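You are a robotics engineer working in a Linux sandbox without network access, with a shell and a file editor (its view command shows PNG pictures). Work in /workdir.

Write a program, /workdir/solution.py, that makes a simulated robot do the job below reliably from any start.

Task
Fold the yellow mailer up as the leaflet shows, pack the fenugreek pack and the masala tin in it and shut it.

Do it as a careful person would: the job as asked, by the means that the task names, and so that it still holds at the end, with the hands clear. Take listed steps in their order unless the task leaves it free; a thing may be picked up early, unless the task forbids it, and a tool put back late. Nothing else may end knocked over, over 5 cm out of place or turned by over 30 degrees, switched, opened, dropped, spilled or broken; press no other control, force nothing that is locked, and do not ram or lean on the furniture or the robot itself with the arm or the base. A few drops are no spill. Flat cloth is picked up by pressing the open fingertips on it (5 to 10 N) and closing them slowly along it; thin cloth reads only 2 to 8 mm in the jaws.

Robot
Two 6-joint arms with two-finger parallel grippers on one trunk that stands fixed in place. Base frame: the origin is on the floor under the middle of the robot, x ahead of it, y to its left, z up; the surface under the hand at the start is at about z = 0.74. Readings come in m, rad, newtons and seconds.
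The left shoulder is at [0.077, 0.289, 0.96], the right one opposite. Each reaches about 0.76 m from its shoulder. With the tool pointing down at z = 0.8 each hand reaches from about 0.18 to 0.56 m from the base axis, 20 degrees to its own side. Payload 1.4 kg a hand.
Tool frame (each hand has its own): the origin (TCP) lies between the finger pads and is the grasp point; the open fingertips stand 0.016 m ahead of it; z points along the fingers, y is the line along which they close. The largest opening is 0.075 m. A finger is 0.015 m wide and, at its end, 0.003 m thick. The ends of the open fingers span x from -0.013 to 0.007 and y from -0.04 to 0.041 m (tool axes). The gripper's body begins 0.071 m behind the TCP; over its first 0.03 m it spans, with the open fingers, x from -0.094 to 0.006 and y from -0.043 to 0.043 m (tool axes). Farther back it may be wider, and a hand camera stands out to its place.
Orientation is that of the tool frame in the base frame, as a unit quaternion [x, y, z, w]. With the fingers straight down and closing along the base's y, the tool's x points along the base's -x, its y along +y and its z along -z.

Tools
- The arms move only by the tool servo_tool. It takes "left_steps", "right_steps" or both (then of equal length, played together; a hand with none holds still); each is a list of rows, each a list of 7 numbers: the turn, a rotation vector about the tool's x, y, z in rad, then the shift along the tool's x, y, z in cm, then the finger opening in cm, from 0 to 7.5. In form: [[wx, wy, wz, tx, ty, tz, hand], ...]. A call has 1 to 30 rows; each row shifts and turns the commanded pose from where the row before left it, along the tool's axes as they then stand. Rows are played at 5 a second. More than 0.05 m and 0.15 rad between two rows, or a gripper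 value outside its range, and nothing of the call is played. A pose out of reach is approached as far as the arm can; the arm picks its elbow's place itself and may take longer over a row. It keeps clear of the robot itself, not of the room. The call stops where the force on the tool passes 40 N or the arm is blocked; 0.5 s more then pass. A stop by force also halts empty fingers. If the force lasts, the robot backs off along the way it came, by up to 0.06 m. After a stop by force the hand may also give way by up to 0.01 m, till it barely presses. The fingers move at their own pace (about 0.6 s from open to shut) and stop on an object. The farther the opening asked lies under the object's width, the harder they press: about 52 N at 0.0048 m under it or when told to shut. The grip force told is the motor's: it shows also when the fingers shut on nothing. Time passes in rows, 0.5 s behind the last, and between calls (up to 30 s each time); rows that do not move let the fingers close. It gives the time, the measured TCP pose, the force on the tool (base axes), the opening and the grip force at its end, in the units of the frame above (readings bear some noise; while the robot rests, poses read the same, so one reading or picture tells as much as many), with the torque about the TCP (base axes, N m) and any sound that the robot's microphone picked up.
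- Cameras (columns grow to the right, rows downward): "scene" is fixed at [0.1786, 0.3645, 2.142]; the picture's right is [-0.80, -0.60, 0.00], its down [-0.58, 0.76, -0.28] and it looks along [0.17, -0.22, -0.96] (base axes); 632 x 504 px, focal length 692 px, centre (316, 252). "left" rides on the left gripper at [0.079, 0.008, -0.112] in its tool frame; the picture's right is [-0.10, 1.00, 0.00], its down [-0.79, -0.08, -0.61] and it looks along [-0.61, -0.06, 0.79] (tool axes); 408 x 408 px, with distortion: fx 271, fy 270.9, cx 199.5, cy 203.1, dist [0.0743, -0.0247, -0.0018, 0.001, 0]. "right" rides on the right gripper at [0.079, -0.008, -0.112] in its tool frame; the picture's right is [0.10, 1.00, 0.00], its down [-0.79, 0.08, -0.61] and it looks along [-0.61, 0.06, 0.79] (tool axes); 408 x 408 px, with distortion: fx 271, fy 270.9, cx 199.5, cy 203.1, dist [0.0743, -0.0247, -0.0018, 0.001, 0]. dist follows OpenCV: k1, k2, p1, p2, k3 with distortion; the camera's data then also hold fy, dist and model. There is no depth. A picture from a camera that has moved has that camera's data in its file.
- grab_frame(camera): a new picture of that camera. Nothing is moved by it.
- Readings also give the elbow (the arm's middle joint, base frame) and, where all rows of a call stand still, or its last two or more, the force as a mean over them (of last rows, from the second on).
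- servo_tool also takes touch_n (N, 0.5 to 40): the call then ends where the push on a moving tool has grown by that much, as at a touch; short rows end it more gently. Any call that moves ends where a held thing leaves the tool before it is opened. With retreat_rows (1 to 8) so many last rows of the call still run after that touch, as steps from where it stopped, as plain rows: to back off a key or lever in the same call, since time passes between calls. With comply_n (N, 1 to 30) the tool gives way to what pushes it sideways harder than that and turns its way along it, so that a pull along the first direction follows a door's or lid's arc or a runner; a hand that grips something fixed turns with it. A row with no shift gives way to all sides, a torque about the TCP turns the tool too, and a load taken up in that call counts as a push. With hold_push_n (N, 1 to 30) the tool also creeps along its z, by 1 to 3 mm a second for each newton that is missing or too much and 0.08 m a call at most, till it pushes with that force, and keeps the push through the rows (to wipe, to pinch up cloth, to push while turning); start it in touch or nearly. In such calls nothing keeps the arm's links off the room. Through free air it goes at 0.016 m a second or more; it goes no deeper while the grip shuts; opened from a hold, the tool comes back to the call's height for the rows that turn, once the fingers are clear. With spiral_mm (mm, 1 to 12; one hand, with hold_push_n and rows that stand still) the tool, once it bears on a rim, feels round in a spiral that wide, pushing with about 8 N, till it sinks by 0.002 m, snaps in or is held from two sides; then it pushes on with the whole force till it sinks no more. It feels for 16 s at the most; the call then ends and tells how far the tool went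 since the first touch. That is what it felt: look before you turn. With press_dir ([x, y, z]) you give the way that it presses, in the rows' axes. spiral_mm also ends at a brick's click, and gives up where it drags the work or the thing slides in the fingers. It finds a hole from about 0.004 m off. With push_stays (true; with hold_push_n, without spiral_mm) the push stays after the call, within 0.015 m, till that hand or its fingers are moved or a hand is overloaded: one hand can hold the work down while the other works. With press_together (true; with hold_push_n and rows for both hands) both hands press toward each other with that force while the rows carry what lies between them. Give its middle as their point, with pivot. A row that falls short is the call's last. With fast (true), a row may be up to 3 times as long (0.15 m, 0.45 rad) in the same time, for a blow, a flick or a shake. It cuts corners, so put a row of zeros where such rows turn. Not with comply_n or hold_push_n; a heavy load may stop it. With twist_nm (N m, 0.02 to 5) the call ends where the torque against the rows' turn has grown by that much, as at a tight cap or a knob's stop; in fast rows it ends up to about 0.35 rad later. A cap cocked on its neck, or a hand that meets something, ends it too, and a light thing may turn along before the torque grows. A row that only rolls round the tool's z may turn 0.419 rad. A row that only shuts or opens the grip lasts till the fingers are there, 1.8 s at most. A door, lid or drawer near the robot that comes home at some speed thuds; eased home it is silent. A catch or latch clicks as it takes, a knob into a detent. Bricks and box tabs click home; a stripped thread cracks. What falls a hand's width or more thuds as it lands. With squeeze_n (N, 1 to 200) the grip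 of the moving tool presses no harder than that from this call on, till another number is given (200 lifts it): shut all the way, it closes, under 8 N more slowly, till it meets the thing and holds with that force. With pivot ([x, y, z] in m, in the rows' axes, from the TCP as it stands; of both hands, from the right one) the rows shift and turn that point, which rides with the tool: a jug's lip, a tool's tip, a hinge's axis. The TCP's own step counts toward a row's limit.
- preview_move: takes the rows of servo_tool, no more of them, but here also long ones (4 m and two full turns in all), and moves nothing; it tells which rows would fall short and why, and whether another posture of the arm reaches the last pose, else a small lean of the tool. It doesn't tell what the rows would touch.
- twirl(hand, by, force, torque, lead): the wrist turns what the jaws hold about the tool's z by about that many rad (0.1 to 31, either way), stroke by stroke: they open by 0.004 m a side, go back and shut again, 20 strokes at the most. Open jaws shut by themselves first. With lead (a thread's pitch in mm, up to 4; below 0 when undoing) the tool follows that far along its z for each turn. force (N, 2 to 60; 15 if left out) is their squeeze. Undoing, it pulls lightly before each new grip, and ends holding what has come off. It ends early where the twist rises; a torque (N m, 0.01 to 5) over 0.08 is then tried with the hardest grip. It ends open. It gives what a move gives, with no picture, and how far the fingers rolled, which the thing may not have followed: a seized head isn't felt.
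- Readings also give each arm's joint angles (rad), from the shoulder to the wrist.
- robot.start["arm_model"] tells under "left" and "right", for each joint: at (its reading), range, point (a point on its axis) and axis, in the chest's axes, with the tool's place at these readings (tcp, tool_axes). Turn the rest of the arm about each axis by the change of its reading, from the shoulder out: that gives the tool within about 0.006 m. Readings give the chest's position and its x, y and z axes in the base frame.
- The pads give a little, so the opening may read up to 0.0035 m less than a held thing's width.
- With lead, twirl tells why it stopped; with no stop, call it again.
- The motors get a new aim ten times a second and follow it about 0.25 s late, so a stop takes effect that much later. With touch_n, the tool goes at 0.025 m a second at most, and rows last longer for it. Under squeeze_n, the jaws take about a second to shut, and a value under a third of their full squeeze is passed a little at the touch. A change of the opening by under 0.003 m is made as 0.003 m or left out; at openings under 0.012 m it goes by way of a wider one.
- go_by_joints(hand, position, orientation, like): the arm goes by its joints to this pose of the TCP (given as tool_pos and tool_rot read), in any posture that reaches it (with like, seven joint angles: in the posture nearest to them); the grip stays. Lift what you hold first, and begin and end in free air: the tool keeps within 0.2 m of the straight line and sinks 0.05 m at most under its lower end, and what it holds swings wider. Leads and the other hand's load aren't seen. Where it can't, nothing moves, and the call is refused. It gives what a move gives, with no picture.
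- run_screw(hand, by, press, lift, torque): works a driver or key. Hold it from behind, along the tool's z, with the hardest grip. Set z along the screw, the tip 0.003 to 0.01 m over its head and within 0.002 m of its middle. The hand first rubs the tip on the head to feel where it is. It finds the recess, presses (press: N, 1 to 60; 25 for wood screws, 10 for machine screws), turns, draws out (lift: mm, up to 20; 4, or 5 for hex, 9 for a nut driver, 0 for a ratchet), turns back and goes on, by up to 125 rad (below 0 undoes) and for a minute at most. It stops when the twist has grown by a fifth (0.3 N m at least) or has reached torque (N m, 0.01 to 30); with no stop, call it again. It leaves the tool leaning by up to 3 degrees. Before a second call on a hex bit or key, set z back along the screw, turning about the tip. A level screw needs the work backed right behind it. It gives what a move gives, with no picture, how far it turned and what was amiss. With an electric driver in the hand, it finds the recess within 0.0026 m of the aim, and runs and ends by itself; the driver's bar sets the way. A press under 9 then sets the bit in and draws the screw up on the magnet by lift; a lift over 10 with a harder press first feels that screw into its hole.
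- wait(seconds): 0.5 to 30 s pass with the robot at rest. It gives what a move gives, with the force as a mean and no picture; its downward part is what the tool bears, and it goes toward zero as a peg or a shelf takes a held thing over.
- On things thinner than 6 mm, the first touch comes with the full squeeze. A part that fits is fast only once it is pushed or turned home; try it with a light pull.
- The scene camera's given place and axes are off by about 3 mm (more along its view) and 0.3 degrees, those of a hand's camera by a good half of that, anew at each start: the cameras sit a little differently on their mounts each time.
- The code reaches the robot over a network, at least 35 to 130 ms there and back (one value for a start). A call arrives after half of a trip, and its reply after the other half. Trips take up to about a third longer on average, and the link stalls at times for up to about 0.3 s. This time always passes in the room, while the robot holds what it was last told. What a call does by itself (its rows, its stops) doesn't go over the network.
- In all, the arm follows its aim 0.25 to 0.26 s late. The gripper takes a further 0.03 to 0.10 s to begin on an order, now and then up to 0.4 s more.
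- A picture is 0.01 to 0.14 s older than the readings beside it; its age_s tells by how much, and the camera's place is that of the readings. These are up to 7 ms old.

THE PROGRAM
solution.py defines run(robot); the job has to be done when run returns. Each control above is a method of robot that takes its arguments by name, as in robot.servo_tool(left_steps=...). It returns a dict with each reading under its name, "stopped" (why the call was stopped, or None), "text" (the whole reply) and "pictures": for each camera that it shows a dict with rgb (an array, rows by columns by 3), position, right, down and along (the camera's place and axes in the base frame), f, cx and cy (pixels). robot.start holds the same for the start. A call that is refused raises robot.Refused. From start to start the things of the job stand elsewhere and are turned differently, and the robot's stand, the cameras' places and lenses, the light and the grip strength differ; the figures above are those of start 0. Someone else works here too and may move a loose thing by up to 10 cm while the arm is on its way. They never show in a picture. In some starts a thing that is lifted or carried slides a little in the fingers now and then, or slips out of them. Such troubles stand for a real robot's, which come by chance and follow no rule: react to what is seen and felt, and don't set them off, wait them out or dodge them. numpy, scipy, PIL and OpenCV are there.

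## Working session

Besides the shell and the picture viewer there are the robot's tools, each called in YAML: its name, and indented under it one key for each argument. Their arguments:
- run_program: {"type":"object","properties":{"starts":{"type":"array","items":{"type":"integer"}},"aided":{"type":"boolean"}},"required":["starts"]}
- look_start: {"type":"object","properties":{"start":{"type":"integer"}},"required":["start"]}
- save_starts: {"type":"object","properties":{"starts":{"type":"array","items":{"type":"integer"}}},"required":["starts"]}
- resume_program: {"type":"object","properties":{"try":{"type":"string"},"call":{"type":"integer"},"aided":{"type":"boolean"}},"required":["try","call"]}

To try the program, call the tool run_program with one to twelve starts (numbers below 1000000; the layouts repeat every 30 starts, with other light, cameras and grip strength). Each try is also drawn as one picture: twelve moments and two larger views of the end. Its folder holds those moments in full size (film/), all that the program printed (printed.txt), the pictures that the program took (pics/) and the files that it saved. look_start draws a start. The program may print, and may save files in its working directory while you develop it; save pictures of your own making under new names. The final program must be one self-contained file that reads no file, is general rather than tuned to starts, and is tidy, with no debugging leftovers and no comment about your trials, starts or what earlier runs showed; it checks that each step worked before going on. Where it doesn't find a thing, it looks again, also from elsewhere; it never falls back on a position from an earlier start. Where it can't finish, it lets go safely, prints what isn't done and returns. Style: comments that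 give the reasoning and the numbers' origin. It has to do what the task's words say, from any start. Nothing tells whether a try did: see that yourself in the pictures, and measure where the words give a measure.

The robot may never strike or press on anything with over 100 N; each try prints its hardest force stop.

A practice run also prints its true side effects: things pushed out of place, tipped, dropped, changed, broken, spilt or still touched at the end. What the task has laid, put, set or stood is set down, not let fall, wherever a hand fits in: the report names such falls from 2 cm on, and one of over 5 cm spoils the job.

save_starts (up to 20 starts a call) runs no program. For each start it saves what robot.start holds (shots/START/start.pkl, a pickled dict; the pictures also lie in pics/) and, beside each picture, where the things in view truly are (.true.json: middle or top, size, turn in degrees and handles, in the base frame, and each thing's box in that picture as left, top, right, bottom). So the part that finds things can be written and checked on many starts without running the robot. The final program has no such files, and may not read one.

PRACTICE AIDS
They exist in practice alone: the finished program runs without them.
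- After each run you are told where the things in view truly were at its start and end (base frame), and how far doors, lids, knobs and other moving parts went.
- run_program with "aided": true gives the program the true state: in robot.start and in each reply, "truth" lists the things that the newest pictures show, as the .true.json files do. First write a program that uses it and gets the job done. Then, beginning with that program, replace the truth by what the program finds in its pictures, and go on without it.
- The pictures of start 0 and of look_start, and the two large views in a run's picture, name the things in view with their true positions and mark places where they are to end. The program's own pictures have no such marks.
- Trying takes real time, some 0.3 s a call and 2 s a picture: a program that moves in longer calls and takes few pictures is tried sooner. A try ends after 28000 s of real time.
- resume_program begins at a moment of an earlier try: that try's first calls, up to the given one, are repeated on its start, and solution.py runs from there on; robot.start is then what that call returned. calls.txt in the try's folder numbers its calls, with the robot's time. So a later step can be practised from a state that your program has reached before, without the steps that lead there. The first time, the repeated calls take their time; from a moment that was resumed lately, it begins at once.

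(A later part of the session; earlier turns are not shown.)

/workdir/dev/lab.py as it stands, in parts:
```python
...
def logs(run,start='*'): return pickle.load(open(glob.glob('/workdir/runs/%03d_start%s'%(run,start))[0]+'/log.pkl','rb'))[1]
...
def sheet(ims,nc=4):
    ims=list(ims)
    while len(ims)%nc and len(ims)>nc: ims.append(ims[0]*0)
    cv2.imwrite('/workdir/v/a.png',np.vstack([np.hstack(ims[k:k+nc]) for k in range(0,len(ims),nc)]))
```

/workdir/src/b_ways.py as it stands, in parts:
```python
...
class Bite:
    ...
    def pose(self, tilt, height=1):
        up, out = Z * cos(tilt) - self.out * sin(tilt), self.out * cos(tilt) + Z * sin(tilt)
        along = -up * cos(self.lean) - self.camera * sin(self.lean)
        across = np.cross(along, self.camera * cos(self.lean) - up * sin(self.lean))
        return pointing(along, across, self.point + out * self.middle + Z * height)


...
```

run_program:
  starts: [0,5,8,10,13,21]
  aided: true

```text
start 0: the program ran to its end; ended at 1064 s after 442 calls; force stops 0; side effects: none; picture: runs/076_start0/film.png
truly, at the start (base frame, m): yellow mailer middle [0.398, 0.166, 0.741], turned -63.0 degrees; fenugreek pack middle [0.498, -0.222, 0.758], turned -40.0 degrees; yellow mailer inside top [0.402, 0.168, 0.743], turned -63.0 degrees; masala tin middle [0.438, -0.294, 0.758], turned -40.0 degrees; yellow mailer front wall middle [0.316, 0.124, 0.741], turned to 0.0 degrees (shut 90.0, open 0.0); yellow mailer right front ear middle [0.374, 0.011, 0.741], turned to -0.0 degrees (shut 90.0, open 0.0); yellow mailer left front ear middle [0.259, 0.238, 0.741], turned to -0.0 degrees (shut 90.0, open 0.0); yellow mailer right outer wall middle [0.459, 0.046, 0.741], turned to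 0.0 degrees (shut 90.0, open 0.0); yellow mailer left outer wall middle [0.338, 0.287, 0.741], turned to 0.0 degrees (shut 90.0, open 0.0); yellow mailer back wall middle [0.482, 0.208, 0.741], turned to -0.0 degrees (shut 90.0, open 0.0); yellow mailer right wall top middle [0.475, 0.015, 0.741], turned to 0.0 degrees (shut 90.0, open 0.0); yellow mailer left wall top middle [0.322, 0.318, 0.741], turned to 0.0 degrees (shut 90.0, open 0.0); yellow mailer right inner wall middle [0.491, -0.016, 0.741], turned to 0.0 degrees (shut 90.0, open 0.0); yellow mailer right back ear middle [0.538, 0.094, 0.741], turned to 0.0 degrees (shut 90.0, open 0.0); yellow mailer left inner wall middle [0.306, 0.348, 0.741], turned to 0.0 degrees (shut 90.0, open 0.0); yellow mailer left back ear middle [0.423, 0.321, 0.741], turned to 0.0 degrees (shut 90.0, open 0.0)
truly, at the end (base frame, m): yellow mailer middle [0.368, 0.155, 0.741], turned -87.0 degrees; fenugreek pack middle [0.498, -0.222, 0.758], turned -40.0 degrees; yellow mailer inside top [0.372, 0.156, 0.743], turned -87.0 degrees; masala tin middle [0.438, -0.294, 0.758], turned -40.0 degrees; yellow mailer right lid wing middle [0.443, 0.044, 0.865], turned to -0.7 degrees (shut 90.0, open 0.0); yellow mailer right inner wall middle [0.375, 0.021, 0.817], turned to 59.3 degrees (shut 90.0, open 0.0); yellow mailer left inner wall middle [0.362, 0.27, 0.811], turned to 63.6 degrees (shut 90.0, open 0.0); yellow mailer left wall top middle [0.361, 0.298, 0.794], turned to 38.9 degrees (shut 90.0, open 0.0); yellow mailer tuck flap middle [0.435, 0.159, 0.952], turned to 0.2 degrees (shut 90.0, open 0.0); yellow mailer left lid wing middle [0.431, 0.274, 0.865], turned to 0.6 degrees (shut 90.0, open 0.0); yellow mailer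 right wall top middle [0.376, 0.005, 0.788], turned to 19.4 degrees (shut 90.0, open 0.0); yellow mailer left front ear middle [0.325, 0.257, 0.775], turned to 83.0 degrees (shut 90.0, open 0.0); yellow mailer right front ear middle [0.336, 0.049, 0.775], turned to 80.1 degrees (shut 90.0, open 0.0); yellow mailer left outer wall middle [0.362, 0.278, 0.766], turned to 51.4 degrees (shut 90.0, open 0.0); yellow mailer right outer wall middle [0.375, 0.03, 0.764], turned to 44.0 degrees (shut 90.0, open 0.0); yellow mailer right back ear middle [0.412, 0.054, 0.775], turned to 82.7 degrees (shut 90.0, open 0.0)
truly, parts that move: yellow mailer front wall turns from 90 (shut) to 0 (open) degrees: 0 at the start, 0 to 138.8 on the way, 83 at the end; yellow mailer right front ear turns from 90 (shut) to 0 (open) degrees: -0 at the start, -6.1 to 135.6 on the way, 80.1 at the end; yellow mailer left front ear turns from 90 (shut) to 0 (open) degrees: -0 at the start, -6.1 to 140.3 on the way, 83 at the end; yellow mailer right outer wall turns from 90 (shut) to 0 (open) degrees: 0 at the start, 0 to 90.5 on the way, 44 at the end; yellow mailer left outer wall turns from 90 (shut) to 0 (open) degrees: 0 at the start, 0 to 90.4 on the way, 51.4 at the end; yellow mailer back wall turns from 90 (shut) to 0 (open) degrees: -0 at the start, -0.5 to 99.9 on the way, 82.2 at the end; yellow mailer right wall top turns from 90 (shut) to 0 (open) degrees: 0 at the start, 0 to 38.5 on the way, 19.4 at the end; yellow mailer left wall top turns from 90 (shut) to 0 (open) degrees: 0 at the start, 0 to 72.2 on the way, 38.9 at the end

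start 5: the program ran to its end; ended at 724 s after 454 calls; force stops 3, the hardest at 40 N; side effects: none; picture: runs/076_start5/film.png
truly, at the start (base frame, m): yellow mailer middle [0.369, 0.042, 0.741], turned -112.0 degrees; fenugreek pack middle [0.512, -0.346, 0.758], turned -109.0 degrees; yellow mailer inside top [0.373, 0.04, 0.743], turned -112.0 degrees; masala tin middle [0.423, -0.316, 0.758], turned -109.0 degrees; yellow mailer front wall middle [0.283, 0.076, 0.741], turned to 0.0 degrees (shut 90.0, open 0.0); yellow mailer right front ear middle [0.237, -0.043, 0.741], turned to -0.0 degrees (shut 90.0, open 0.0); yellow mailer right outer wall middle [0.32, -0.084, 0.741], turned to 0.0 degrees (shut 90.0, open 0.0); yellow mailer left front ear middle [0.331, 0.194, 0.741], turned to -0.0 degrees (shut 90.0, open 0.0); yellow mailer right wall top middle [0.307, -0.116, 0.741], turned to 0.0 degrees (shut 90.0, open 0.0); yellow mailer left outer wall middle [0.419, 0.167, 0.741], turned to 0.0 degrees (shut 90.0, open 0.0); yellow mailer back wall middle [0.456, 0.008, 0.741], turned to -0.0 degrees (shut 90.0, open 0.0); yellow mailer right inner wall middle [0.294, -0.148, 0.741], turned to 0.0 degrees (shut 90.0, open 0.0); yellow mailer right back ear middle [0.408, -0.11, 0.741], turned to 0.0 degrees (shut 90.0, open 0.0); yellow mailer left wall top middle [0.432, 0.2, 0.741], turned to 0.0 degrees (shut 90.0, open 0.0); yellow mailer left back ear middle [0.502, 0.126, 0.741], turned to 0.0 degrees (shut 90.0, open 0.0); yellow mailer left inner wall middle [0.445, 0.232, 0.741], turned to 0.0 degrees (shut 90.0, open 0.0)
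truly, at the end (base frame, m): yellow mailer middle [0.435, 0.111, 0.742], turned -124.0 degrees; fenugreek pack middle [0.512, -0.346, 0.758], turned -109.0 degrees; yellow mailer inside top [0.438, 0.109, 0.743], turned -124.0 degrees; masala tin middle [0.423, -0.316, 0.758], turned -109.0 degrees; yellow mailer right lid wing middle [0.502, -0.073, 0.82], turned to -0.0 degrees (shut 90.0, open 0.0); yellow mailer left front ear middle [0.432, 0.266, 0.755], turned to 0.7 degrees (shut 90.0, open 0.0); yellow mailer right back ear middle [0.435, -0.042, 0.761], turned to 0.0 degrees (shut 90.0, open 0.0); yellow mailer right inner wall middle [0.321, -0.059, 0.742], turned to -0.1 degrees (shut 90.0, open 0.0); yellow mailer right wall top middle [0.34, -0.03, 0.742], turned to -0.1 degrees (shut 90.0, open 0.0); yellow mailer front wall middle [0.361, 0.161, 0.755], turned to 25.0 degrees (shut 90.0, open 0.0); yellow mailer right outer wall middle [0.36, -0.001, 0.742], turned to 0.3 degrees (shut 90.0, open 0.0); yellow mailer left outer wall middle [0.51, 0.223, 0.741], turned to -0.0 degrees (shut 90.0, open 0.0); yellow mailer left wall top middle [0.53, 0.252, 0.742], turned to 0.1 degrees (shut 90.0, open 0.0); yellow mailer left inner wall middle [0.549, 0.28, 0.742], turned to -0.0 degrees (shut 90.0, open 0.0); bamboo board middle [0.467, -0.331, 0.744], turned -109.0 degrees; yellow mailer lid middle [0.565, 0.023, 0.819], turned to -1.0 degrees (shut 90.0, open 0.0)
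truly, parts that move: yellow mailer front wall turns from 90 (shut) to 0 (open) degrees: 0 at the start, 0 to 50.8 on the way, 25 at the end; yellow mailer right front ear turns from 90 (shut) to 0 (open) degrees: -0 at the start, -0.7 to 3.5 on the way, 0.7 at the end; yellow mailer right outer wall turns from 90 (shut) to 0 (open) degrees: 0 at the start, 0 to 1.1 on the way, 0.3 at the end; yellow mailer left front ear turns from 90 (shut) to 0 (open) degrees: -0 at the start, -0 to 2.7 on the way, 0.7 at the end; yellow mailer right wall top turns from 90 (shut) to 0 (open) degrees: 0 at the start, -0.1 to 0.3 on the way, -0.1 at the end; yellow mailer left outer wall turns from 90 (shut) to 0 (open) degrees: 0 at the start, 0 to 2.9 on the way, -0 at the end; yellow mailer back wall turns from 90 (shut) to 0 (open) degrees: -0 at the start, -0 to 100.3 on the way, 39.5 at the end; yellow mailer right inner wall turns from 90 (shut) to 0 (open) degrees: 0 at the start, -0.1 to 0.1 on the way, -0.1 at the end

start 8: the program ran to its end; ended at 132 s after 60 calls; force stops 0; side effects: none; picture: runs/076_start8/film.png
truly, at the start (base frame, m): yellow mailer middle [0.437, 0.282, 0.741], turned -67.0 degrees; fenugreek pack middle [0.509, -0.112, 0.758], turned -37.0 degrees; yellow mailer inside top [0.44, 0.283, 0.743], turned -67.0 degrees; masala tin middle [0.452, -0.186, 0.758], turned -37.0 degrees; yellow mailer front wall middle [0.351, 0.246, 0.741], turned to 0.0 degrees (shut 90.0, open 0.0); yellow mailer right front ear middle [0.401, 0.129, 0.741], turned to -0.0 degrees (shut 90.0, open 0.0); yellow mailer left front ear middle [0.303, 0.364, 0.741], turned to -0.0 degrees (shut 90.0, open 0.0); yellow mailer right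 outer wall middle [0.489, 0.157, 0.741], turned to 0.0 degrees (shut 90.0, open 0.0); yellow mailer left outer wall middle [0.385, 0.406, 0.741], turned to 0.0 degrees (shut 90.0, open 0.0); yellow mailer right wall top middle [0.502, 0.125, 0.741], turned to 0.0 degrees (shut 90.0, open 0.0); yellow mailer back wall middle [0.523, 0.318, 0.741], turned to -0.0 degrees (shut 90.0, open 0.0); yellow mailer left wall top middle [0.371, 0.438, 0.741], turned to 0.0 degrees (shut 90.0, open 0.0); yellow mailer right inner wall middle [0.515, 0.093, 0.741], turned to 0.0 degrees (shut 90.0, open 0.0); yellow mailer right back ear middle [0.57, 0.199, 0.741], turned to 0.0 degrees (shut 90.0, open 0.0); yellow t-shirt middle [0.633, -0.39, 0.772], its own corners (two of the hem, then the upper outer ends) [[0.554, -0.395, 0.741], [0.626, -0.387, 0.741], [0.682, -0.489, 0.741], [0.578, -0.313, 0.741]], the middle of its top edge [0.717, -0.413, 0.745], 21% lying open; yellow mailer left inner wall middle [0.358, 0.47, 0.741], turned to 0.0 degrees (shut 90.0, open 0.0)
truly, at the end (base frame, m): yellow mailer middle [0.439, 0.276, 0.742], turned -63.0 degrees; fenugreek pack middle [0.509, -0.112, 0.758], turned -37.0 degrees; yellow mailer inside top [0.442, 0.278, 0.743], turned -63.0 degrees; masala tin middle [0.452, -0.186, 0.758], turned -37.0 degrees; yellow mailer left inner wall middle [0.346, 0.458, 0.743], turned to 0.4 degrees (shut 90.0, open 0.0); yellow mailer left wall top middle [0.361, 0.427, 0.742], turned to 0.6 degrees (shut 90.0, open 0.0); yellow mailer left outer wall middle [0.377, 0.396, 0.742], turned to 0.2 degrees (shut 90.0, open 0.0); yellow mailer left front ear middle [0.299, 0.348, 0.742], turned to 0.8 degrees (shut 90.0, open 0.0);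 yellow mailer left back ear middle [0.46, 0.429, 0.755], turned to -0.0 degrees (shut 90.0, open 0.0); yellow mailer front wall middle [0.356, 0.234, 0.742], turned to 0.1 degrees (shut 90.0, open 0.0); yellow mailer right front ear middle [0.415, 0.121, 0.742], turned to 0.1 degrees (shut 90.0, open 0.0); yellow mailer left lid wing middle [0.54, 0.457, 0.796], turned to -0.0 degrees (shut 90.0, open 0.0); yellow mailer back wall middle [0.519, 0.317, 0.755], turned to 26.1 degrees (shut 90.0, open 0.0); yellow mailer right outer wall middle [0.5, 0.155, 0.742], turned to 0.1 degrees (shut 90.0, open 0.0); yellow mailer right wall top middle [0.516, 0.124, 0.742], turned to 0.7 degrees (shut 90.0, open 0.0); yellow mailer lid middle [0.592, 0.354, 0.795], turned to -0.6 degrees (shut 90.0, open 0.0)
truly, parts that move: yellow mailer front wall turns from 90 (shut) to 0 (open) degrees: 0 at the start, 0 to 0.1 on the way, 0.1 at the end; yellow mailer right front ear turns from 90 (shut) to 0 (open) degrees: -0 at the start, -0.1 to 0.1 on the way, 0.1 at the end; yellow mailer left front ear turns from 90 (shut) to 0 (open) degrees: -0 at the start, -0 to 0.8 on the way, 0.8 at the end; yellow mailer right outer wall turns from 90 (shut) to 0 (open) degrees: 0 at the start, -4.9 to 0.1 on the way, 0.1 at the end; yellow mailer left outer wall turns from 90 (shut) to 0 (open) degrees: 0 at the start, 0 to 0.4 on the way, 0.2 at the end; yellow mailer right wall top turns from 90 (shut) to 0 (open) degrees: 0 at the start, 0 to 1.2 on the way, 0.7 at the end; yellow mailer back wall turns from 90 (shut) to 0 (open) degrees: -0 at the start, -0 to 61.9 on the way, 26.1 at the end; yellow mailer left wall top turns from 90 (shut) to 0 (open) degrees: 0 at the start, 0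 to 0.6 on the way, 0.6 at the end

start 10: the program ran to its end; ended at 1177 s after 509 calls; force stops 1, the hardest at 40 N; side effects: none; picture: runs/076_start10/film.png
truly, at the start (base frame, m): yellow mailer middle [0.498, 0.187, 0.741], turned -65.0 degrees; fenugreek pack middle [0.527, -0.17, 0.758], turned -81.0 degrees; yellow mailer inside top [0.501, 0.188, 0.743], turned -65.0 degrees; masala tin middle [0.434, -0.185, 0.758], turned -81.0 degrees; yellow mailer left inner wall middle [0.411, 0.371, 0.741], turned to 0.0 degrees (shut 90.0, open 0.0); yellow mailer left wall top middle [0.425, 0.34, 0.741], turned to 0.0 degrees (shut 90.0, open 0.0); yellow mailer left front ear middle [0.36, 0.263, 0.741], turned to -0.0 degrees (shut 90.0, open 0.0); yellow mailer left outer wall middle [0.44, 0.309, 0.741], turned to 0.0 degrees (shut 90.0, open 0.0); yellow mailer left back ear middle [0.526, 0.341, 0.741], turned to 0.0 degrees (shut 90.0, open 0.0); bamboo board middle [0.48, -0.177, 0.744], turned -81.0 degrees
truly, at the end (base frame, m): yellow mailer middle [0.368, 0.168, 0.741], turned -103.0 degrees; fenugreek pack middle [0.527, -0.17, 0.758], turned -81.0 degrees; yellow mailer inside top [0.372, 0.167, 0.743], turned -103.0 degrees; masala tin middle [0.434, -0.185, 0.758], turned -81.0 degrees; yellow mailer left inner wall middle [0.394, 0.28, 0.812], turned to 64.8 degrees (shut 90.0, open 0.0); yellow mailer left front ear middle [0.354, 0.278, 0.775], turned to 82.7 degrees (shut 90.0, open 0.0); yellow mailer left wall top middle [0.401, 0.307, 0.794], turned to 36.5 degrees (shut 90.0, open 0.0); yellow mailer right inner wall middle [0.339, 0.045, 0.815], turned to 54.3 degrees (shut 90.0, open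 0.0); yellow mailer left lid wing middle [0.459, 0.265, 0.865], turned to 0.0 degrees (shut 90.0, open 0.0); yellow mailer right lid wing middle [0.406, 0.04, 0.865], turned to -2.3 degrees (shut 90.0, open 0.0); yellow mailer tuck flap middle [0.426, 0.154, 0.951], turned to 0.5 degrees (shut 90.0, open 0.0); yellow mailer right wall top middle [0.334, 0.024, 0.79], turned to 34.7 degrees (shut 90.0, open 0.0); yellow mailer left outer wall middle [0.396, 0.288, 0.766], turned to 51.4 degrees (shut 90.0, open 0.0); yellow mailer front wall middle [0.304, 0.183, 0.773], turned to 82.7 degrees (shut 90.0, open 0.0); yellow mailer right front ear middle [0.306, 0.075, 0.775], turned to 80.1 degrees (shut 90.0, open 0.0); yellow mailer lid middle [0.432, 0.153, 0.864], turned to 12.4 degrees (shut 90.0, open 0.0)
truly, parts that move: yellow mailer left inner wall turns from 90 (shut) to 0 (open) degrees: 0 at the start, 0 to 112.5 on the way, 64.8 at the end; yellow mailer left wall top turns from 90 (shut) to 0 (open) degrees: 0 at the start, 0 to 69.5 on the way, 36.5 at the end; yellow mailer left front ear turns from 90 (shut) to 0 (open) degrees: -0 at the start, -5.3 to 139.9 on the way, 82.7 at the end; yellow mailer left outer wall turns from 90 (shut) to 0 (open) degrees: 0 at the start, -1.5 to 90.4 on the way, 51.4 at the end; yellow mailer left back ear turns from 90 (shut) to 0 (open) degrees: 0 at the start, -5.7 to 135 on the way, 80.6 at the end; yellow mailer front wall turns from 90 (shut) to 0 (open) degrees: 0 at the start, 0 to 138.3 on the way, 82.7 at the end; yellow mailer left lid wing turns from 90 (shut) to 0 (open) degrees: 0 at the start, 0 to 0 on the way, 0 at the end; yellow mailer back wall turns from 90 (shut) to 0 (open) degrees: -0 at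 the start, -0 to 101.3 on the way, 81.8 at the end

start 13: the program ran to its end; ended at 234 s after 124 calls; force stops 0; side effects: none; picture: runs/076_start13/film.png
truly, at the start (base frame, m): yellow mailer middle [0.293, 0.253, 0.741], turned -91.0 degrees; fenugreek pack middle [0.415, -0.17, 0.758], turned 179.0 degrees; yellow mailer inside top [0.297, 0.253, 0.743], turned -91.0 degrees; masala tin middle [0.416, -0.076, 0.758], turned 179.0 degrees; yellow t-shirt middle [0.533, -0.391, 0.772], its own corners (two of the hem, then the upper outer ends) [[0.454, -0.395, 0.741], [0.526, -0.387, 0.741], [0.582, -0.489, 0.741], [0.478, -0.314, 0.741]], the middle of its top edge [0.617, -0.414, 0.745], 21% lying open; yellow mailer back wall middle [0.386, 0.252, 0.741], turned to -0.0 degrees (shut 90.0, open 0.0); yellow mailer front wall middle [0.2, 0.255, 0.741], turned to 0.0 degrees (shut 90.0, open 0.0); yellow mailer left outer wall middle [0.296, 0.388, 0.741], turned to 0.0 degrees (shut 90.0, open 0.0); yellow mailer right outer wall middle [0.291, 0.118, 0.741], turned to 0.0 degrees (shut 90.0, open 0.0); yellow mailer left back ear middle [0.387, 0.379, 0.741], turned to 0.0 degrees (shut 90.0, open 0.0); yellow mailer left front ear middle [0.204, 0.383, 0.741], turned to -0.0 degrees (shut 90.0, open 0.0); yellow mailer right back ear middle [0.382, 0.124, 0.741], turned to 0.0 degrees (shut 90.0, open 0.0); yellow mailer left wall top middle [0.296, 0.423, 0.741], turned to 0.0 degrees (shut 90.0, open 0.0); yellow mailer right front ear middle [0.199, 0.128, 0.741], turned to -0.0 degrees (shut 90.0, open 0.0); yellow mailer lid middle [0.478, 0.25, 0.741], turned to -0.0 degrees (shut 90.0, open 0.0); yellow mailer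 right wall top middle [0.29, 0.084, 0.741], turned to 0.0 degrees (shut 90.0, open 0.0)
truly, at the end (base frame, m): yellow mailer middle [0.313, 0.243, 0.742], turned -91.0 degrees; fenugreek pack middle [0.415, -0.17, 0.758], turned 179.0 degrees; yellow mailer inside top [0.317, 0.243, 0.743], turned -91.0 degrees; masala tin middle [0.416, -0.076, 0.758], turned 179.0 degrees; yellow mailer left front ear middle [0.223, 0.371, 0.742], turned to 0.6 degrees (shut 90.0, open 0.0); yellow mailer left wall top middle [0.315, 0.413, 0.742], turned to 0.8 degrees (shut 90.0, open 0.0); yellow mailer left outer wall middle [0.314, 0.378, 0.742], turned to 0.0 degrees (shut 90.0, open 0.0); yellow mailer left inner wall middle [0.315, 0.447, 0.742], turned to 0.8 degrees (shut 90.0, open 0.0); yellow mailer right lid wing middle [0.483, 0.126, 0.797], turned to 18.9 degrees (shut 90.0, open 0.0); bamboo board middle [0.415, -0.123, 0.744], turned 179.0 degrees; yellow mailer right back ear middle [0.4, 0.114, 0.753], turned to -1.2 degrees (shut 90.0, open 0.0); yellow mailer right inner wall middle [0.31, 0.039, 0.742], turned to 0.2 degrees (shut 90.0, open 0.0); yellow mailer right wall top middle [0.31, 0.073, 0.742], turned to 0.1 degrees (shut 90.0, open 0.0); yellow mailer left back ear middle [0.403, 0.369, 0.754], turned to 1.1 degrees (shut 90.0, open 0.0); yellow mailer front wall middle [0.22, 0.244, 0.742], turned to 0.0 degrees (shut 90.0, open 0.0); yellow mailer right outer wall middle [0.311, 0.108, 0.742], turned to 0.0 degrees (shut 90.0, open 0.0)
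truly, parts that move: yellow mailer back wall turns from 90 (shut) to 0 (open) degrees: -0 at the start, -0 to 54.8 on the way, 23.2 at the end; yellow mailer front wall turns from 90 (shut) to 0 (open) degrees: 0 at the start, 0 to 0 on the way, 0 at the end; yellow mailer left outer wall turns from 90 (shut) to 0 (open) degrees: 0 at the start, 0 to 0.3 on the way, 0 at the end; yellow mailer right outer wall turns from 90 (shut) to 0 (open) degrees: 0 at the start, -6.8 to 0 on the way, 0 at the end; yellow mailer left back ear turns from 90 (shut) to 0 (open) degrees: 0 at the start, 0 to 1.2 on the way, 1.1 at the end; yellow mailer left front ear turns from 90 (shut) to 0 (open) degrees: -0 at the start, -0 to 0.7 on the way, 0.6 at the end; yellow mailer right back ear turns from 90 (shut) to 0 (open) degrees: 0 at the start, -4.5 to 0 on the way, -1.2 at the end; yellow mailer left wall top turns from 90 (shut) to 0 (open) degrees: 0 at the start, 0 to 0.9 on the way, 0.8 at the end

start 21: the program ran to its end; ended at 1198 s after 544 calls; force stops 4, the hardest at 40 N; side effects: none; picture: runs/076_start21/film.png
truly, at the start (base frame, m): yellow mailer middle [0.5, 0.269, 0.741], turned -87.0 degrees; fenugreek pack middle [0.585, -0.163, 0.758], turned -146.0 degrees; yellow mailer inside top [0.504, 0.269, 0.743], turned -87.0 degrees; masala tin middle [0.532, -0.085, 0.758], turned -146.0 degrees; yellow mailer front wall middle [0.407, 0.264, 0.741], turned to 0.0 degrees (shut 90.0, open 0.0); yellow mailer right front ear middle [0.415, 0.137, 0.741], turned to -0.0 degrees (shut 90.0, open 0.0); yellow mailer left front ear middle [0.402, 0.391, 0.741], turned to -0.0 degrees (shut 90.0, open 0.0); yellow mailer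 right outer wall middle [0.507, 0.134, 0.741], turned to 0.0 degrees (shut 90.0, open 0.0); yellow mailer left outer wall middle [0.494, 0.403, 0.741], turned to 0.0 degrees (shut 90.0, open 0.0); yellow mailer right wall top middle [0.508, 0.099, 0.741], turned to 0.0 degrees (shut 90.0, open 0.0); yellow mailer left wall top middle [0.492, 0.438, 0.741], turned to 0.0 degrees (shut 90.0, open 0.0); yellow mailer right inner wall middle [0.51, 0.065, 0.741], turned to 0.0 degrees (shut 90.0, open 0.0); yellow mailer left inner wall middle [0.49, 0.472, 0.741], turned to 0.0 degrees (shut 90.0, open 0.0); yellow mailer back wall middle [0.593, 0.273, 0.741], turned to -0.0 degrees (shut 90.0, open 0.0); yellow mailer right back ear middle [0.598, 0.146, 0.741], turned to 0.0 degrees (shut 90.0, open 0.0); yellow mailer left back ear middle [0.586, 0.4, 0.741], turned to 0.0 degrees (shut 90.0, open 0.0)
truly, at the end (base frame, m): yellow mailer middle [0.376, 0.16, 0.742], turned -96.0 degrees; fenugreek pack middle [0.585, -0.163, 0.758], turned -146.0 degrees; yellow mailer inside top [0.38, 0.16, 0.743], turned -96.0 degrees; masala tin middle [0.532, -0.085, 0.758], turned -146.0 degrees; yellow mailer left front ear middle [0.345, 0.266, 0.777], turned to 84.9 degrees (shut 90.0, open 0.0); yellow mailer right lid wing middle [0.453, 0.037, 0.862], turned to 1.1 degrees (shut 90.0, open 0.0); yellow mailer left inner wall middle [0.396, 0.364, 0.742], turned to -0.2 degrees (shut 90.0, open 0.0); yellow mailer left wall top middle [0.393, 0.33, 0.742], turned to 0.3 degrees (shut 90.0, open 0.0); yellow mailer left outer wall middle [0.389, 0.295, 0.741], turned to -0.0 degrees (shut 90.0, open 0.0); yellow mailer left lid wing middle [0.475, 0.267, 0.862],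 turned to 0.4 degrees (shut 90.0, open 0.0); yellow mailer right front ear middle [0.325, 0.06, 0.777], turned to 78.6 degrees (shut 90.0, open 0.0); yellow mailer left back ear middle [0.431, 0.261, 0.778], turned to 78.5 degrees (shut 90.0, open 0.0); yellow mailer right wall top middle [0.36, -0.009, 0.742], turned to 0.4 degrees (shut 90.0, open 0.0); yellow mailer right inner wall middle [0.357, -0.043, 0.742], turned to 0.1 degrees (shut 90.0, open 0.0); yellow mailer tuck flap middle [0.476, 0.151, 0.948], turned to 0.3 degrees (shut 90.0, open 0.0); yellow mailer right back ear middle [0.434, 0.027, 0.77], turned to 0.3 degrees (shut 90.0, open 0.0)
truly, parts that move: yellow mailer front wall turns from 90 (shut) to 0 (open) degrees: 0 at the start, -0.1 to 139.6 on the way, 77.6 at the end; yellow mailer right front ear turns from 90 (shut) to 0 (open) degrees: -0 at the start, -6.9 to 133.3 on the way, 78.6 at the end; yellow mailer left front ear turns from 90 (shut) to 0 (open) degrees: -0 at the start, -6.9 to 143.4 on the way, 84.9 at the end; yellow mailer right outer wall turns from 90 (shut) to 0 (open) degrees: 0 at the start, 0 to 3 on the way, -0 at the end; yellow mailer left outer wall turns from 90 (shut) to 0 (open) degrees: 0 at the start, -1.3 to 0.5 on the way, -0 at the end; yellow mailer right wall top turns from 90 (shut) to 0 (open) degrees: 0 at the start, 0 to 0.7 on the way, 0.4 at the end; yellow mailer left wall top turns from 90 (shut) to 0 (open) degrees: 0 at the start, 0 to 1.2 on the way, 0.3 at the end; yellow mailer right inner wall turns from 90 (shut) to 0 (open) degrees: 0 at the start, 0 to 0.3 on the way, 0.1 at the end
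```

```bash
cd /workdir; cat > v.sh <<'E'
# v.sh run pattern starts... : condensed logs
r=$1; shift; for s in "$@"; do echo "#### $s"; grep -vE "settle|look|^plan|item seen" runs/${r}_start$s/out.txt | sed -E "s/\(the readings are.*//; s/; the commanded pose.*//; s/stopped in row [0-9]+ \((left|right) hand\): //; s/the force on the tool passed its limit at/LIMIT/" | grep -vE "${G:-^zzz}" | cut -c1-${W:-130} | head -${H:-60}; done
E
G='^[0-9]+ [lr] |wait' H=45 sh v.sh 076 0 5 8 10 13 21
```

```text
#### 0
10 == t=20 [398. 166. -63.] B(-6 1 1)
-- back wall not lifted 0
 engaged -0.5 55.5 of 55.8
23 !! ['the held thing left the tool
 levered 62 47.0
 engaged 1.5 55.1 of 55.8
34 !! ['the held thing left the tool
 levered 62 47.0
 engaged -2 54.4 of 55.8
 levered 62 51.8
55 == t=108 [389. 155. -62.] B(-2 2 -0)
-- lid not lifted 0
71 == t=159 [391. 156. -62.] 
-- front wall not lifted 0
 engaged -0.5 55.5 of 55.8
 levered 52 55.5
91 == t=203 [387. 154. -62.] B(-0 -4 -0)
-- front wall not lifted 1
 engaged -0.5 54.0 of 57.2
 levered 52 51.1
 engaged 1.5 53.6 of 57.2
 engaged -2 52.9 of 57.2
 engaged 0.5 53.3 of 57.2
TROUBLE the jaws got no hold
139 == t=304 [388. 159. -62.] 
-- front wall not lifted 2
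 engaged -0.5 48.8 of 56.8
 engaged 1.5 49.6 of 56.8
 engaged -2 48.8 of 56.8
 engaged 0.5 48.5 of 56.8
TROUBLE the jaws got no hold
182 == t=372 [387. 159. -62.] 
-- front wall not up 0
drag [387. 159. -62.] [ 440.  200. -105.]
194 == t=398 [ 461.  204. -106.] B(-9 19 -1)
207 == t=439 [ 452.  210. -105.] B(-3 -10 1)
-- back wall not up 0
222 == t=505 [ 452.  210. -105.] 
-- back wall not up 1
237 == t=565 [ 451.  210. -105.] 
-- left front ear not in 0
253 == t=616 [ 451.  211. -105.] 
-- left back ear not in 0
drag [ 451.  211. -105.] [ 380.  120. -105.]
266 == t=649 [ 379.  120. -105.] 
#### 5
10 == t=20 [ 369.   42. -112.] B(3 -2 0)
-- back wall not lifted 0
 engaged -0.5 55.0 of 55.8
 levered 62 55.0
26 == t=57 [ 375.   44. -117.] B(-4 5 -5)
-- lid not lifted 0
41 == t=93 [ 375.   44. -117.] 
-- front wall not lifted 0
drag [ 375.   44. -117.] [ 440.  120. -117.]
52 == t=111 [ 439.  118. -119.] B(2 0 -2)
 engaged -0.5 55.0 of 55.8
 levered 52 55.0
71 == t=149 [ 440.  115. -122.] B(2 2 -3)
-- front wall not lifted 1
 engaged -0.5 53.4 of 57.6
 engaged 1.5 52.6 of 57.6
 engaged -2 53.4 of 57.6
 engaged 0.5 53.0 of 57.6
TROUBLE the jaws got no hold
117 == t=218 [ 444.  112. -122.] B(-0 2 0)
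-- front wall not lifted 2
 engaged -0.5 55.4 of 59.8
134 !! ['LIMIT 40 N 
the right arm was stopped: LIMIT 40 N 
 engaged 1.5 55.0 of 59.8
 engaged -2 55.0 of 59.8
 engaged 0.5 54.6 of 59.8
TROUBLE the jaws got no hold
163 == t=288 [ 443.  112. -123.] B(1 -3 -1)
-- front wall not lifted 3
 engaged -0.5 55.8 of 59.7
 engaged 1.5 55.4 of 59.7
 engaged -2 54.2 of 59.7
 engaged 0.5 55.4 of 59.7
TROUBLE the jaws got no hold
205 == t=350 [ 445.  111. -123.] 
-- front wall not lifted 4
 engaged -0.5 55.4 of 59.8
 engaged 1.5 55.4 of 59.8
 engaged -2 55.0 of 59.8
 engaged 0.5 55.4 of 59.8
TROUBLE the jaws got no hold
249 == t=416 [ 448.  109. -123.] 
-- front wall not lifted 5
 engaged -0.5 55.0 of 59.8
#### 8
10 == t=19 [437. 282. -67.] B(1 -4 1)
-- back wall not lifted 0
 engaged -0.5 55.0 of 55.8
 levered 62 55.0
29 == t=65 [444. 279. -63.] B(5 5 4) tilt26
-- lid not lifted 0
33 !! ['the arm was blocked (hand on something outside)
TROUBLE the right arm was stopped: the arm was blocked (hand on something outside)
40 == t=90 [438. 276. -63.] B(-0 -7 -0)
-- lid not lifted 1
43 !! ['the arm was blocked (hand on something outside)
TROUBLE the right arm was stopped: the arm was blocked (hand on something outside)
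50 == t=111 [438. 276. -63.] 
-- lid not lifted 2
53 !! ['the arm was blocked (hand on something outside)
TROUBLE the right arm was stopped: the arm was blocked (hand on something outside)
60 == t=132 [439. 276. -63.] 
TROUBLE lid not lifted
#### 10
9 == t=12 [498. 187. -65.] B(2 -8 -1)
-- back wall not lifted 0
 engaged -0.5 54.9 of 55.8
 levered 62 54.7
28 == t=45 [504. 189. -66.] B(1 6 -1) tilt27
-- lid not lifted 0
drag [504. 189. -66.] [400. 200. -66.]
39 == t=74 [387. 196. -67.] B(-2 -14 -1)
54 == t=116 [390. 196. -68.] B(1 2 -1)
-- lid not lifted 1
70 == t=160 [391. 195. -69.] 
-- front wall not lifted 0
drag [391. 195. -69.] [400. 200. -69.]
80 == t=180 [418. 207. -68.] B(-0 19 1)
 engaged -0.5 52.2 of 55.8
 engaged 1.5 48.4 of 55.8
 engaged -2 55.4 of 55.8
 levered 42 55.4
118 == t=247 [413. 202. -70.] B(0 -2 -1)
-- front wall not lifted 1
drag [413. 202. -70.] [420. 240. -70.]
128 == t=266 [428. 245. -72.] B(-2 9 -2)
137 !! ['LIMIT 40 N 
the left arm was stopped: LIMIT 40 N 
 engaged -0.5 55.3 of 59.6
 engaged 1.5 58.7 of 59.6
 levered 42 56.4
159 == t=330 [432. 247. -72.] 
-- front wall not lifted 2
 engaged -0.5 56.0 of 57.8
 levered 42 54.0
178 == t=369 [433. 247. -72.] 
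-- front wall not lifted 3
 engaged -0.5 46.6 of 53.8
 engaged 1.5 52.6 of 53.8
 levered 42 48.9
206 == t=418 [434. 248. -71.] 
-- front wall not up 0
drag [434. 248. -71.] [ 420.  200. -105.]
218 == t=443 [ 441.  188. -103.] B(6 23 2)
230 == t=484 [ 447.  179. -103.] B(7 8 0)
-- back wall not up 0
245 == t=547 [ 447.  179. -103.] 
-- back wall not up 1
261 == t=606 [ 447.  179. -103.] 
#### 13
9 == t=15 [293. 253. -91.] 
-- back wall not lifted 0
 engaged -0.5 51.5 of 55.8
 engaged 1.5 48.8 of 55.8
 engaged -2 50.3 of 55.8
 engaged 0.5 55.0 of 55.8
 levered 42 54.6
50 == t=84 [287. 307. -88.] B(-54 -7 2) BW=15 RBE=-0
-- back wall not lifted 1
 engaged -0.5 54.2 of 54.8
 levered 42 54.2
69 == t=117 [293. 306. -87.] B(1 6 1)
-- lid not lifted 0
drag [293. 306. -87.] [320. 240. -87.]
79 == t=138 [320. 248. -86.] B(-8 0 1)
94 == t=172 [312. 243. -91.] B(4 -9 -5)
-- lid not lifted 1
109 == t=205 [312. 243. -91.] 
-- lid not lifted 2
124 == t=234 [313. 243. -91.] 
TROUBLE lid not lifted
#### 21
9 == t=17 [500. 269. -87.] B(7 4 1)
-- back wall not lifted 0
15 !! ['LIMIT 40 N 
TROUBLE the left arm was stopped: LIMIT 40 N 
21 == t=33 [487. 269. -83.] B(-1 -13 4)
-- back wall not lifted 1
 engaged -0.5 54.7 of 55.8
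31 !! ['the held thing left the tool
 levered 62 46.5
TROUBLE the left arm does not reach there
39 == t=65 [454. 279. -81.] B(-14 -32 2)
-- back wall not lifted 2
51 !! ['LIMIT 40 N 
the left arm was stopped: LIMIT 40 N 
 engaged -0.5 48.3 of 55.8
TROUBLE the left arm does not reach there
60 == t=102 [449. 280. -82.] B(-2 -5 -1)
-- back wall not lifted 3
 engaged -0.5 48.1 of 55.8
 engaged 1.5 49.0 of 55.8
89 !! ['LIMIT 40 N 
the left arm was stopped: LIMIT 40 N 
90 !! ['the held thing left the tool
TROUBLE the left arm was stopped: the held thing left the tool
96 == t=157 [443. 283. -81.] B(-2 -8 0)
-- back wall not lifted 4
 engaged -0.5 54.3 of 55.8
 levered 62 47.1
 engaged 1.5 49.0 of 55.8
 engaged -2 55.3 of 55.8
122 !! ['the held thing left the tool
 levered 62 46.9
 engaged 0.5 48.3 of 55.8
TROUBLE the jaws got no hold
138 == t=238 [428. 286. -81.] 
-- back wall not lifted 5
 engaged -0.5 55.5 of 55.8
150 !! ['the held thing left the tool
 levered 62 46.9
 engaged 1.5 48.1 of 55.8
 engaged -2 54.1 of 55.8
 levered 62 47.1
 engaged 0.5 54.7 of 55.8
 levered 62 54.7
191 == t=338 [423. 282. -78.] 
```

```bash
cd /workdir; G='^drag' H=400 W=120 sh v.sh 076 0 | awk '/front wall not up 0/{p=1} p' | awk '/== t=/{next} {print}' | head -120
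```

```text
-- front wall not up 0
188 r -20 -59 55 F 2 -5 3 w2 B(-6 9 -1) tilt3 FW=74
190 r 11 -75 80 F -6 2 2 w40 B(-9 19 -1) FW=39
198 r 50 -71 48 F 1 -1 6 w2 B(-10 0 0) FW=78
199 r 51 -21 32 F 1 -4 9 w2 B(-10 0 1) FW=138 RFE=-3 LFE=-3
200 wait B(-9 -1 1) RFE=-6 LFE=-6
201 r 56 -68 52 F -2 2 4 w2 B(-3 -10 1) FW=93 RFE=-1 LFE=-1
202 r 89 -60 79 F -5 1 -0 w40 B(-3 -10 1) FW=83
-- back wall not up 0
214 r 126 -52 75 F 0 3 4 w0 RBE=-3 LBE=-3 RLW=20
215 wait RBE=-6 LBE=-6
216 r 177 119 123 F -2 3 -2 w0 BW=80 RBE=-1 LBE=-1 RLW=9
-- back wall not up 1
229 r 70 -121 92 F -1 1 3 w0 LBE=-6 L=23
231 r 118 113 205 F -4 5 1 w0 BW=83 LBE=-1 L=12 RLW=7
-- left front ear not in 0
245 l -78 -40 24 F -3 3 -2 w0 FW=77 LFE=139
247 l -133 -37 66 F 1 -0 -1 w0 LFE=83
-- left back ear not in 0
259 l 46 -73 36 F 0 -3 0 w3 B(1 -4 -1) FW=82 BW=81
261 l 52 -70 87 F 0 0 -1 w40 BW=79
273 l -69 34 36 F -2 1 -2 w0 BW=74 LBE=135
275 l -145 14 73 F -0 0 -1 w0 LBE=80
-- right front ear not in 0
299 r 83 -38 25 F 5 -2 2 w0 FW=72 RFE=135
301 r 145 -40 57 F -2 1 -2 w0 RFE=80
-- right back ear not in 0
315 r 69 45 41 F 4 -4 0 w0 BW=68 RBE=139
317 r 126 24 89 F -2 2 -0 w0 RBE=83
-- right wall not lifted 0
328 l -76 -74 35 F 1 -3 9 w3 B(3 -12 -0) FW=89
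331 l -77 -66 73 F -2 1 -2 w3 B(1 -6 -0) tilt17 FW=71
338 l -78 -72 35 F -1 1 10 w3 B(-1 -7 1) FW=89 ROW=6 RWT=3 RIW=2
339 r 101 2 107 F 3 -5 2 w17 B(-2 -5 2) RFE=89 ROW=88 RWT=6 RIW=6 RBE=89
341 r 229 -7 95 F -1 2 -0 w17 B(-2 -5 2) RFE=85 ROW=47 RWT=1 RIW=1 RBE=83
342 l -73 -63 87 F -1 -0 -2 w40 B(-2 -5 2) FW=83 RFE=80
-- left wall not lifted 0
352 r 74 -65 38 F 2 -2 12 w2 B(-0 -3 -0) FW=87 RFE=84
355 r 73 -62 67 F -1 0 -3 w2 B(-0 -2 -0) tilt11 FW=76 RFE=80
356 l -246 -35 4 F -1 -0 2 w0 B(-1 -2 -0) tilt13 FW=75
360 r 72 -67 38 F 0 0 12 w3 B(-0 -2 -0) FW=88 RFE=84 ROW=46 LOW=6 BW=70 LWT=3 LIW=2
361 l -102 -4 106 F -2 3 -0 w17 B(3 3 -3) LFE=89 LOW=88 LWT=7 LIW=7 LBE=89
363 l -236 -3 94 F 0 -0 -2 w17 B(3 3 -3) LFE=84 LOW=48 LWT=1 LIW=1 LBE=80
364 r 70 -62 83 F 1 1 -1 w40 B(3 3 -3) FW=83 RFE=80
-- right wall not locked 0
373 l -75 -74 38 F -0 -0 1 w44 
374 l -77 -70 37 F 0 -2 12 w3 B(-0 -5 0) FW=87 RFE=84 L=10
377 r 140 105 124 F 0 0 1 w0 
378 r 134 28 124 F -0 7 -0 w0 LOW=46 RBE=87 LBE=87 RLW=30
380 r 166 102 156 F 0 -0 -2 w0 BW=83 LBE=80 RLW=15
383 r 112 -10 99 F 6 -3 1 w17 RFE=89 ROW=89 RIW=-1 RBE=89 RLW=78
384 r 84 -10 81 F 4 -4 2 w62 RWT=38 RIW=14 RBE=96 RLW=44
385 r 73 -7 58 F 4 -3 4 w66 RWT=36 RIW=57
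386 r 75 -7 53 F 10 -5 11 w48 RFE=92 ROW=90 RWT=11 RIW=99 RBE=91
387 r 77 -7 51 F 7 -4 18 w48 RWT=8 RIW=102
388 r 77 -7 51 F 9 -7 17 w48 
389 r 77 -5 51 F 8 -8 15 w47 RFE=90
390 r 80 -11 42 F 4 -3 29 w47 RIW=105
391 r 88 -39 79 F -3 3 -0 w67 RFE=86 ROW=58 RWT=20 RIW=68 RBE=83
392 l -80 -62 86 F 1 -1 -1 w40 FW=83 RFE=82 ROW=52 RIW=61
-- right wall not locked 1
TROUBLE the card leaves no room for the hand
-- left wall not locked 0
408 r 18 -67 43 F 2 -2 12 w3 B(1 -4 -1) FW=88 RFE=85 ROW=50
412 l -79 8 196 F -0 4 2 w0 tilt5 FW=92 RFE=88 LFE=88 ROW=44 BW=90 RIW=59 RBE=86 L=18 RLW=-16
414 l -112 109 225 F 2 -5 -2 w0 FW=88 RFE=84 LFE=84 BW=83 RBE=83 L=12 RLW=-1
417 l -104 -3 108 F -3 1 -1 w17 LFE=90 LOW=90 BW=80 LWT=5 LIW=4 LBE=90
418 l -85 -3 80 F -1 0 4 w62 LWT=38 LIW=14 LBE=91
419 l -77 -2 50 F -0 -1 4 w66 LWT=69 LIW=25 LBE=94
420 l -82 -0 27 F -1 -3 4 w42 BW=82 LWT=72 LIW=64
421 l -94 0 14 F -1 0 4 w23 LIW=92 LBE=89
422 !! ['the held thing left the tool
422 l -99 1 14 F -1 0 -0 w11 LWT=68 LIW=110
425 l -100 -23 81 F -2 -1 -1 w28 B(-3 0 0) tilt1 LFE=86 LOW=56 LWT=40 LIW=65 LBE=82
426 r 10 -44 151 F -3 3 1 w40 B(-2 0 0) FW=83 RFE=80 LFE=83 LOW=54 L=9
-- left wall not locked 1
TROUBLE the jaws shut on nothing
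TROUBLE right wall not locked
```

```bash
cd /workdir; grep -il "click" runs/*/out.txt runs/*/printed.txt 2>/dev/null | tr '\n' ' '; for f in $(grep -il "click" runs/*/out.txt | tail -3); do echo "## $f"; grep -i -B7 -A3 "click" $f | cut -c1-150 | tail -24; done; G='^drag' H=400 W=120 sh v.sh 076 10 | awk '/right wall not locked 0/{p=1} p' | awk '/== t=/{next} {print}' | head -60
```

```text
-- right wall not locked 0
407 l -42 -73 36 F -0 1 1 w45 
408 l -44 -70 33 F 1 -1 11 w2 B(-1 -4 1) FW=88 RFE=84
411 r 142 96 128 F 2 -3 0 w0 
412 r 134 16 128 F -1 5 1 w0 LOW=44 LBE=88 BW=92 RBE=88 RLW=26
414 r 161 84 166 F -1 2 -2 w0 LBE=80 BW=83 L=13 RLW=14
417 r 104 -16 112 F 3 -3 0 w17 BW=79 RFE=90 ROW=90 RWT=5 RIW=4
418 r 81 -14 92 F 2 -2 3 w62 RWT=32 RBE=92 RIW=14
419 r 70 -13 75 F 6 -6 9 w66 RWT=57 RBE=94
420 r 78 -12 65 F 6 -6 15 w44 RWT=64 RIW=26
421 r 89 -10 62 F 3 -6 23 w25 RFE=92 RBE=96 RIW=34
422 r 94 -9 62 F 6 -8 21 w13 B(-2 1 1) RIW=56
423 r 96 -10 61 F 7 -8 21 w9 B(-2 1 1) RWT=58 RBE=94 RIW=84
424 r 101 -14 53 F 3 -6 34 w7 B(-2 1 1) RWT=52 RBE=92 RIW=106
425 r 96 -40 82 F -2 0 -1 w27 RFE=86 ROW=63 RWT=39 RBE=83 RIW=62
426 l -52 -60 86 F 1 -0 -2 w40 LFE=82 LOW=43 FW=83 RFE=83 ROW=60
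-- right wall not locked 1
435 l -70 -72 37 F 2 -1 11 w3 B(1 -7 0) LFE=83 FW=87 RFE=85 RBE=79
438 r 142 66 139 F -0 0 1 w0 ROW=50
439 r 136 28 135 F 1 7 1 w0 tilt6 LFE=88 FW=92 RFE=88 RLW=20 RIW=57
441 r 166 64 173 F -1 -1 -1 w0 LFE=83 FW=87 BW=82 RLW=14 RIW=54
444 r 52 -27 91 F 5 -5 12 w71 LBE=88 ROW=75 RWT=45 RBE=138 RIW=70
445 r 49 -22 89 F 1 -3 6 w71 L=10
446 r 44 -14 71 F 1 -3 9 w46 B(-2 2 2) RBE=123 RLW=10 RIW=73
447 r 46 -13 62 F 0 -3 8 w31 B(-2 2 2) RWT=43
448 r 48 -12 60 F 3 -4 11 w24 B(-2 2 2) RIW=75
449 r 54 -12 57 F 1 -4 11 w10 B(-2 2 2) RWT=40 RBE=121 RIW=77
451 !! ["right hand out of reach, approached as far as the arm can: row 2 (row 2: the arm would meet the robot's body; s
452 r 56 -10 58 F 1 -1 4 w0 B(-2 2 2) ROW=77 RWT=35 RBE=119 RIW=83
TROUBLE the right arm was stopped: out of reach
453 r 59 -34 100 F -3 2 1 w0 B(-2 2 2) LBE=80 RFE=85 ROW=52 RBE=81 RIW=54
454 l -91 -61 77 F 1 -1 -2 w23 B(-2 2 1) FW=83 RFE=81
-- left wall not locked 0
465 l 6 -55 38 F 3 1 -1 w3 B(-3 14 -17) tilt1 BW=80 ROW=50
474 r 22 -67 41 F -2 -2 11 w3 B(0 -4 0) FW=87 RFE=84
479 l -80 6 195 F -3 6 0 w0 tilt7 LFE=88 FW=92 BW=85 RFE=88 ROW=47 L=27 RLW=-14
480 wait tilt7 RIW=57
481 l -112 73 231 F 1 -1 -1 w0 LFE=83 FW=87 BW=83 RFE=84 L=13 RLW=-2 RIW=54
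484 l -101 -25 107 F -3 2 -1 w17 LIW=6 LWT=7 LFE=90 LOW=90 LBE=90
485 l -85 -25 81 F -3 2 1 w62 LIW=14 LWT=38
486 l -76 -24 50 F -1 2 2 w66 LIW=25 LWT=70 LBE=95 BW=81
487 l -81 -23 25 F 0 1 4 w46 LIW=66
488 l -94 -21 15 F 1 -1 4 w23 LIW=97 LWT=67 LBE=89
489 !! ['the held thing left the tool
489 l -100 -20 14 F -0 -0 2 w9 LIW=111 LWT=68
490 l -100 -21 13 F 1 -1 10 w8 BW=83
492 l -100 -49 80 F 0 -0 -0 w29 B(-5 -2 1) tilt1 LIW=67 LWT=37 LFE=86 LOW=61 LBE=83
493 r 7 -60 147 F -4 1 0 w40 B(-4 -2 1) LIW=65 LFE=83 LOW=51 LBE=81 FW=83 RFE=80
-- left wall not locked 1
TROUBLE the jaws shut on nothing
TROUBLE right wall not locked
```

```bash
cd /workdir; grep -lE "[LR]WT=(8[5-9]|9[0-9])" runs/*/out.txt runs/*/printed.txt 2>/dev/null | tr '\n' ' '; echo; f=$(grep -lE "[LR]WT=(8[5-9]|9[0-9])" runs/*/out.txt | tail -1); echo $f; grep -E -B6 -A8 "[LR]WT=(8[5-9]|9[0-9])" $f | cut -c1-150 | head -50; grep -h '!!' runs/*/out.txt | sed -E 's/^[0-9]+ //; s/[0-9.]+/N/g' | cut -c1-70 | sort | uniq -c | sort -rn | head -14
```

```text
     32 !! ['stopped in row N (left hand): the force on the tool passed its li
     21 !! ["left hand out of reach, approached as far as the arm can: row N (
     13 !! ['stopped in row N (left hand): the arm was blocked (hand on someth
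     12 !! ['stopped in row N (left hand): the held thing left the tool; the c
     10 !! ['the right forearm leant on something, up to N N']
      9 !! ['stopped in row N (right hand): the force on the tool passed its l
      7 !! ['right hand out of reach, approached as far as the arm can: row N 
      5 !! ['the left forearm leant on something, up to N N']
      4 !! ['stopped in row N (right hand): the arm was blocked (hand on somet
      4 !! ['left hand out of reach, approached as far as the arm can: row N (
      4 !! ["right hand out of reach, approached as far as the arm can: row N 
      3 !! ['stopped in row N (right hand): the held thing left the tool; the 
      2 !! ['the right forearm leant on something, up to N N', 'stopped in row
      1 !! ['the left forearm leant on something, up to N N', 'stopped in row 
```

```bash
cd /workdir; for s in 0 10; do grep -A2 -E "wall not (locked|lifted) 0" runs/076_start$s/out.txt | grep -E "plan|--" | tail -8| cut -c1-120; grep -B1 "right wall not locked 0" runs/076_start$s/out.txt; done; ls runs/076_start0/st | sort -n | awk '$1+0>362 && $1+0<385' | tr '\n' ' '; cat > dev/t.py <<'E'
from lab import *
ims=[]
for s,cs in(('0',(376,382,411,416)),('10',(410,416,478,483))):
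  for l in logs(76,s):
    if min(abs(l[0]-c) for c in cs)<=0: ims.append(l[3]['pictures'][l[1]]['rgb'][...,::-1]); print(s,l[0],l[1])
sheet(ims)
E
cd dev; python3 t.py
```

```text
-- left wall not lifted 0
plan 1.95 left room 16 [77 -69 81 h-0 l-0,-3] [-226 -28 5 h-86 l-48,-5]
--
-- right wall not locked 0
plan 0.53 right room 6 [-82 -69 80 h179 l-15,-3] [195 -12 74 h-109 l42,-25]
--
-- left wall not locked 0
plan 0.19 left room 3 [43 -69 75 h3 l45,-2] [-195 0 74 h-71 l-42,-25]
369 == t=915 [376. 153. -87.] B(3 3 -3)
-- right wall not locked 0
-- right wall not lifted 0
--
-- left wall not lifted 0
--
-- right wall not locked 0
plan 0.40 right room 4 [-51 -70 80 h-1 l-15,-3] [198 -12 71 h-109 l42,-25]
--
-- left wall not locked 0
404 == t=963 [370. 156. -88.] B(5 -2 -3) LBE=80
-- right wall not locked 0
363.pkl 364.pkl 365.pkl 366.pkl 368.pkl 369.pkl 371.pkl 372.pkl 373.pkl 374.pkl 375.pkl 376.pkl 377.pkl 378.pkl 379.pkl 380.pkl 381.pkl 382.pkl 383.pkl 384.pkl 0 376 right
0 382 right
0 416 left
10 410 right
10 416 right
10 483 left
```

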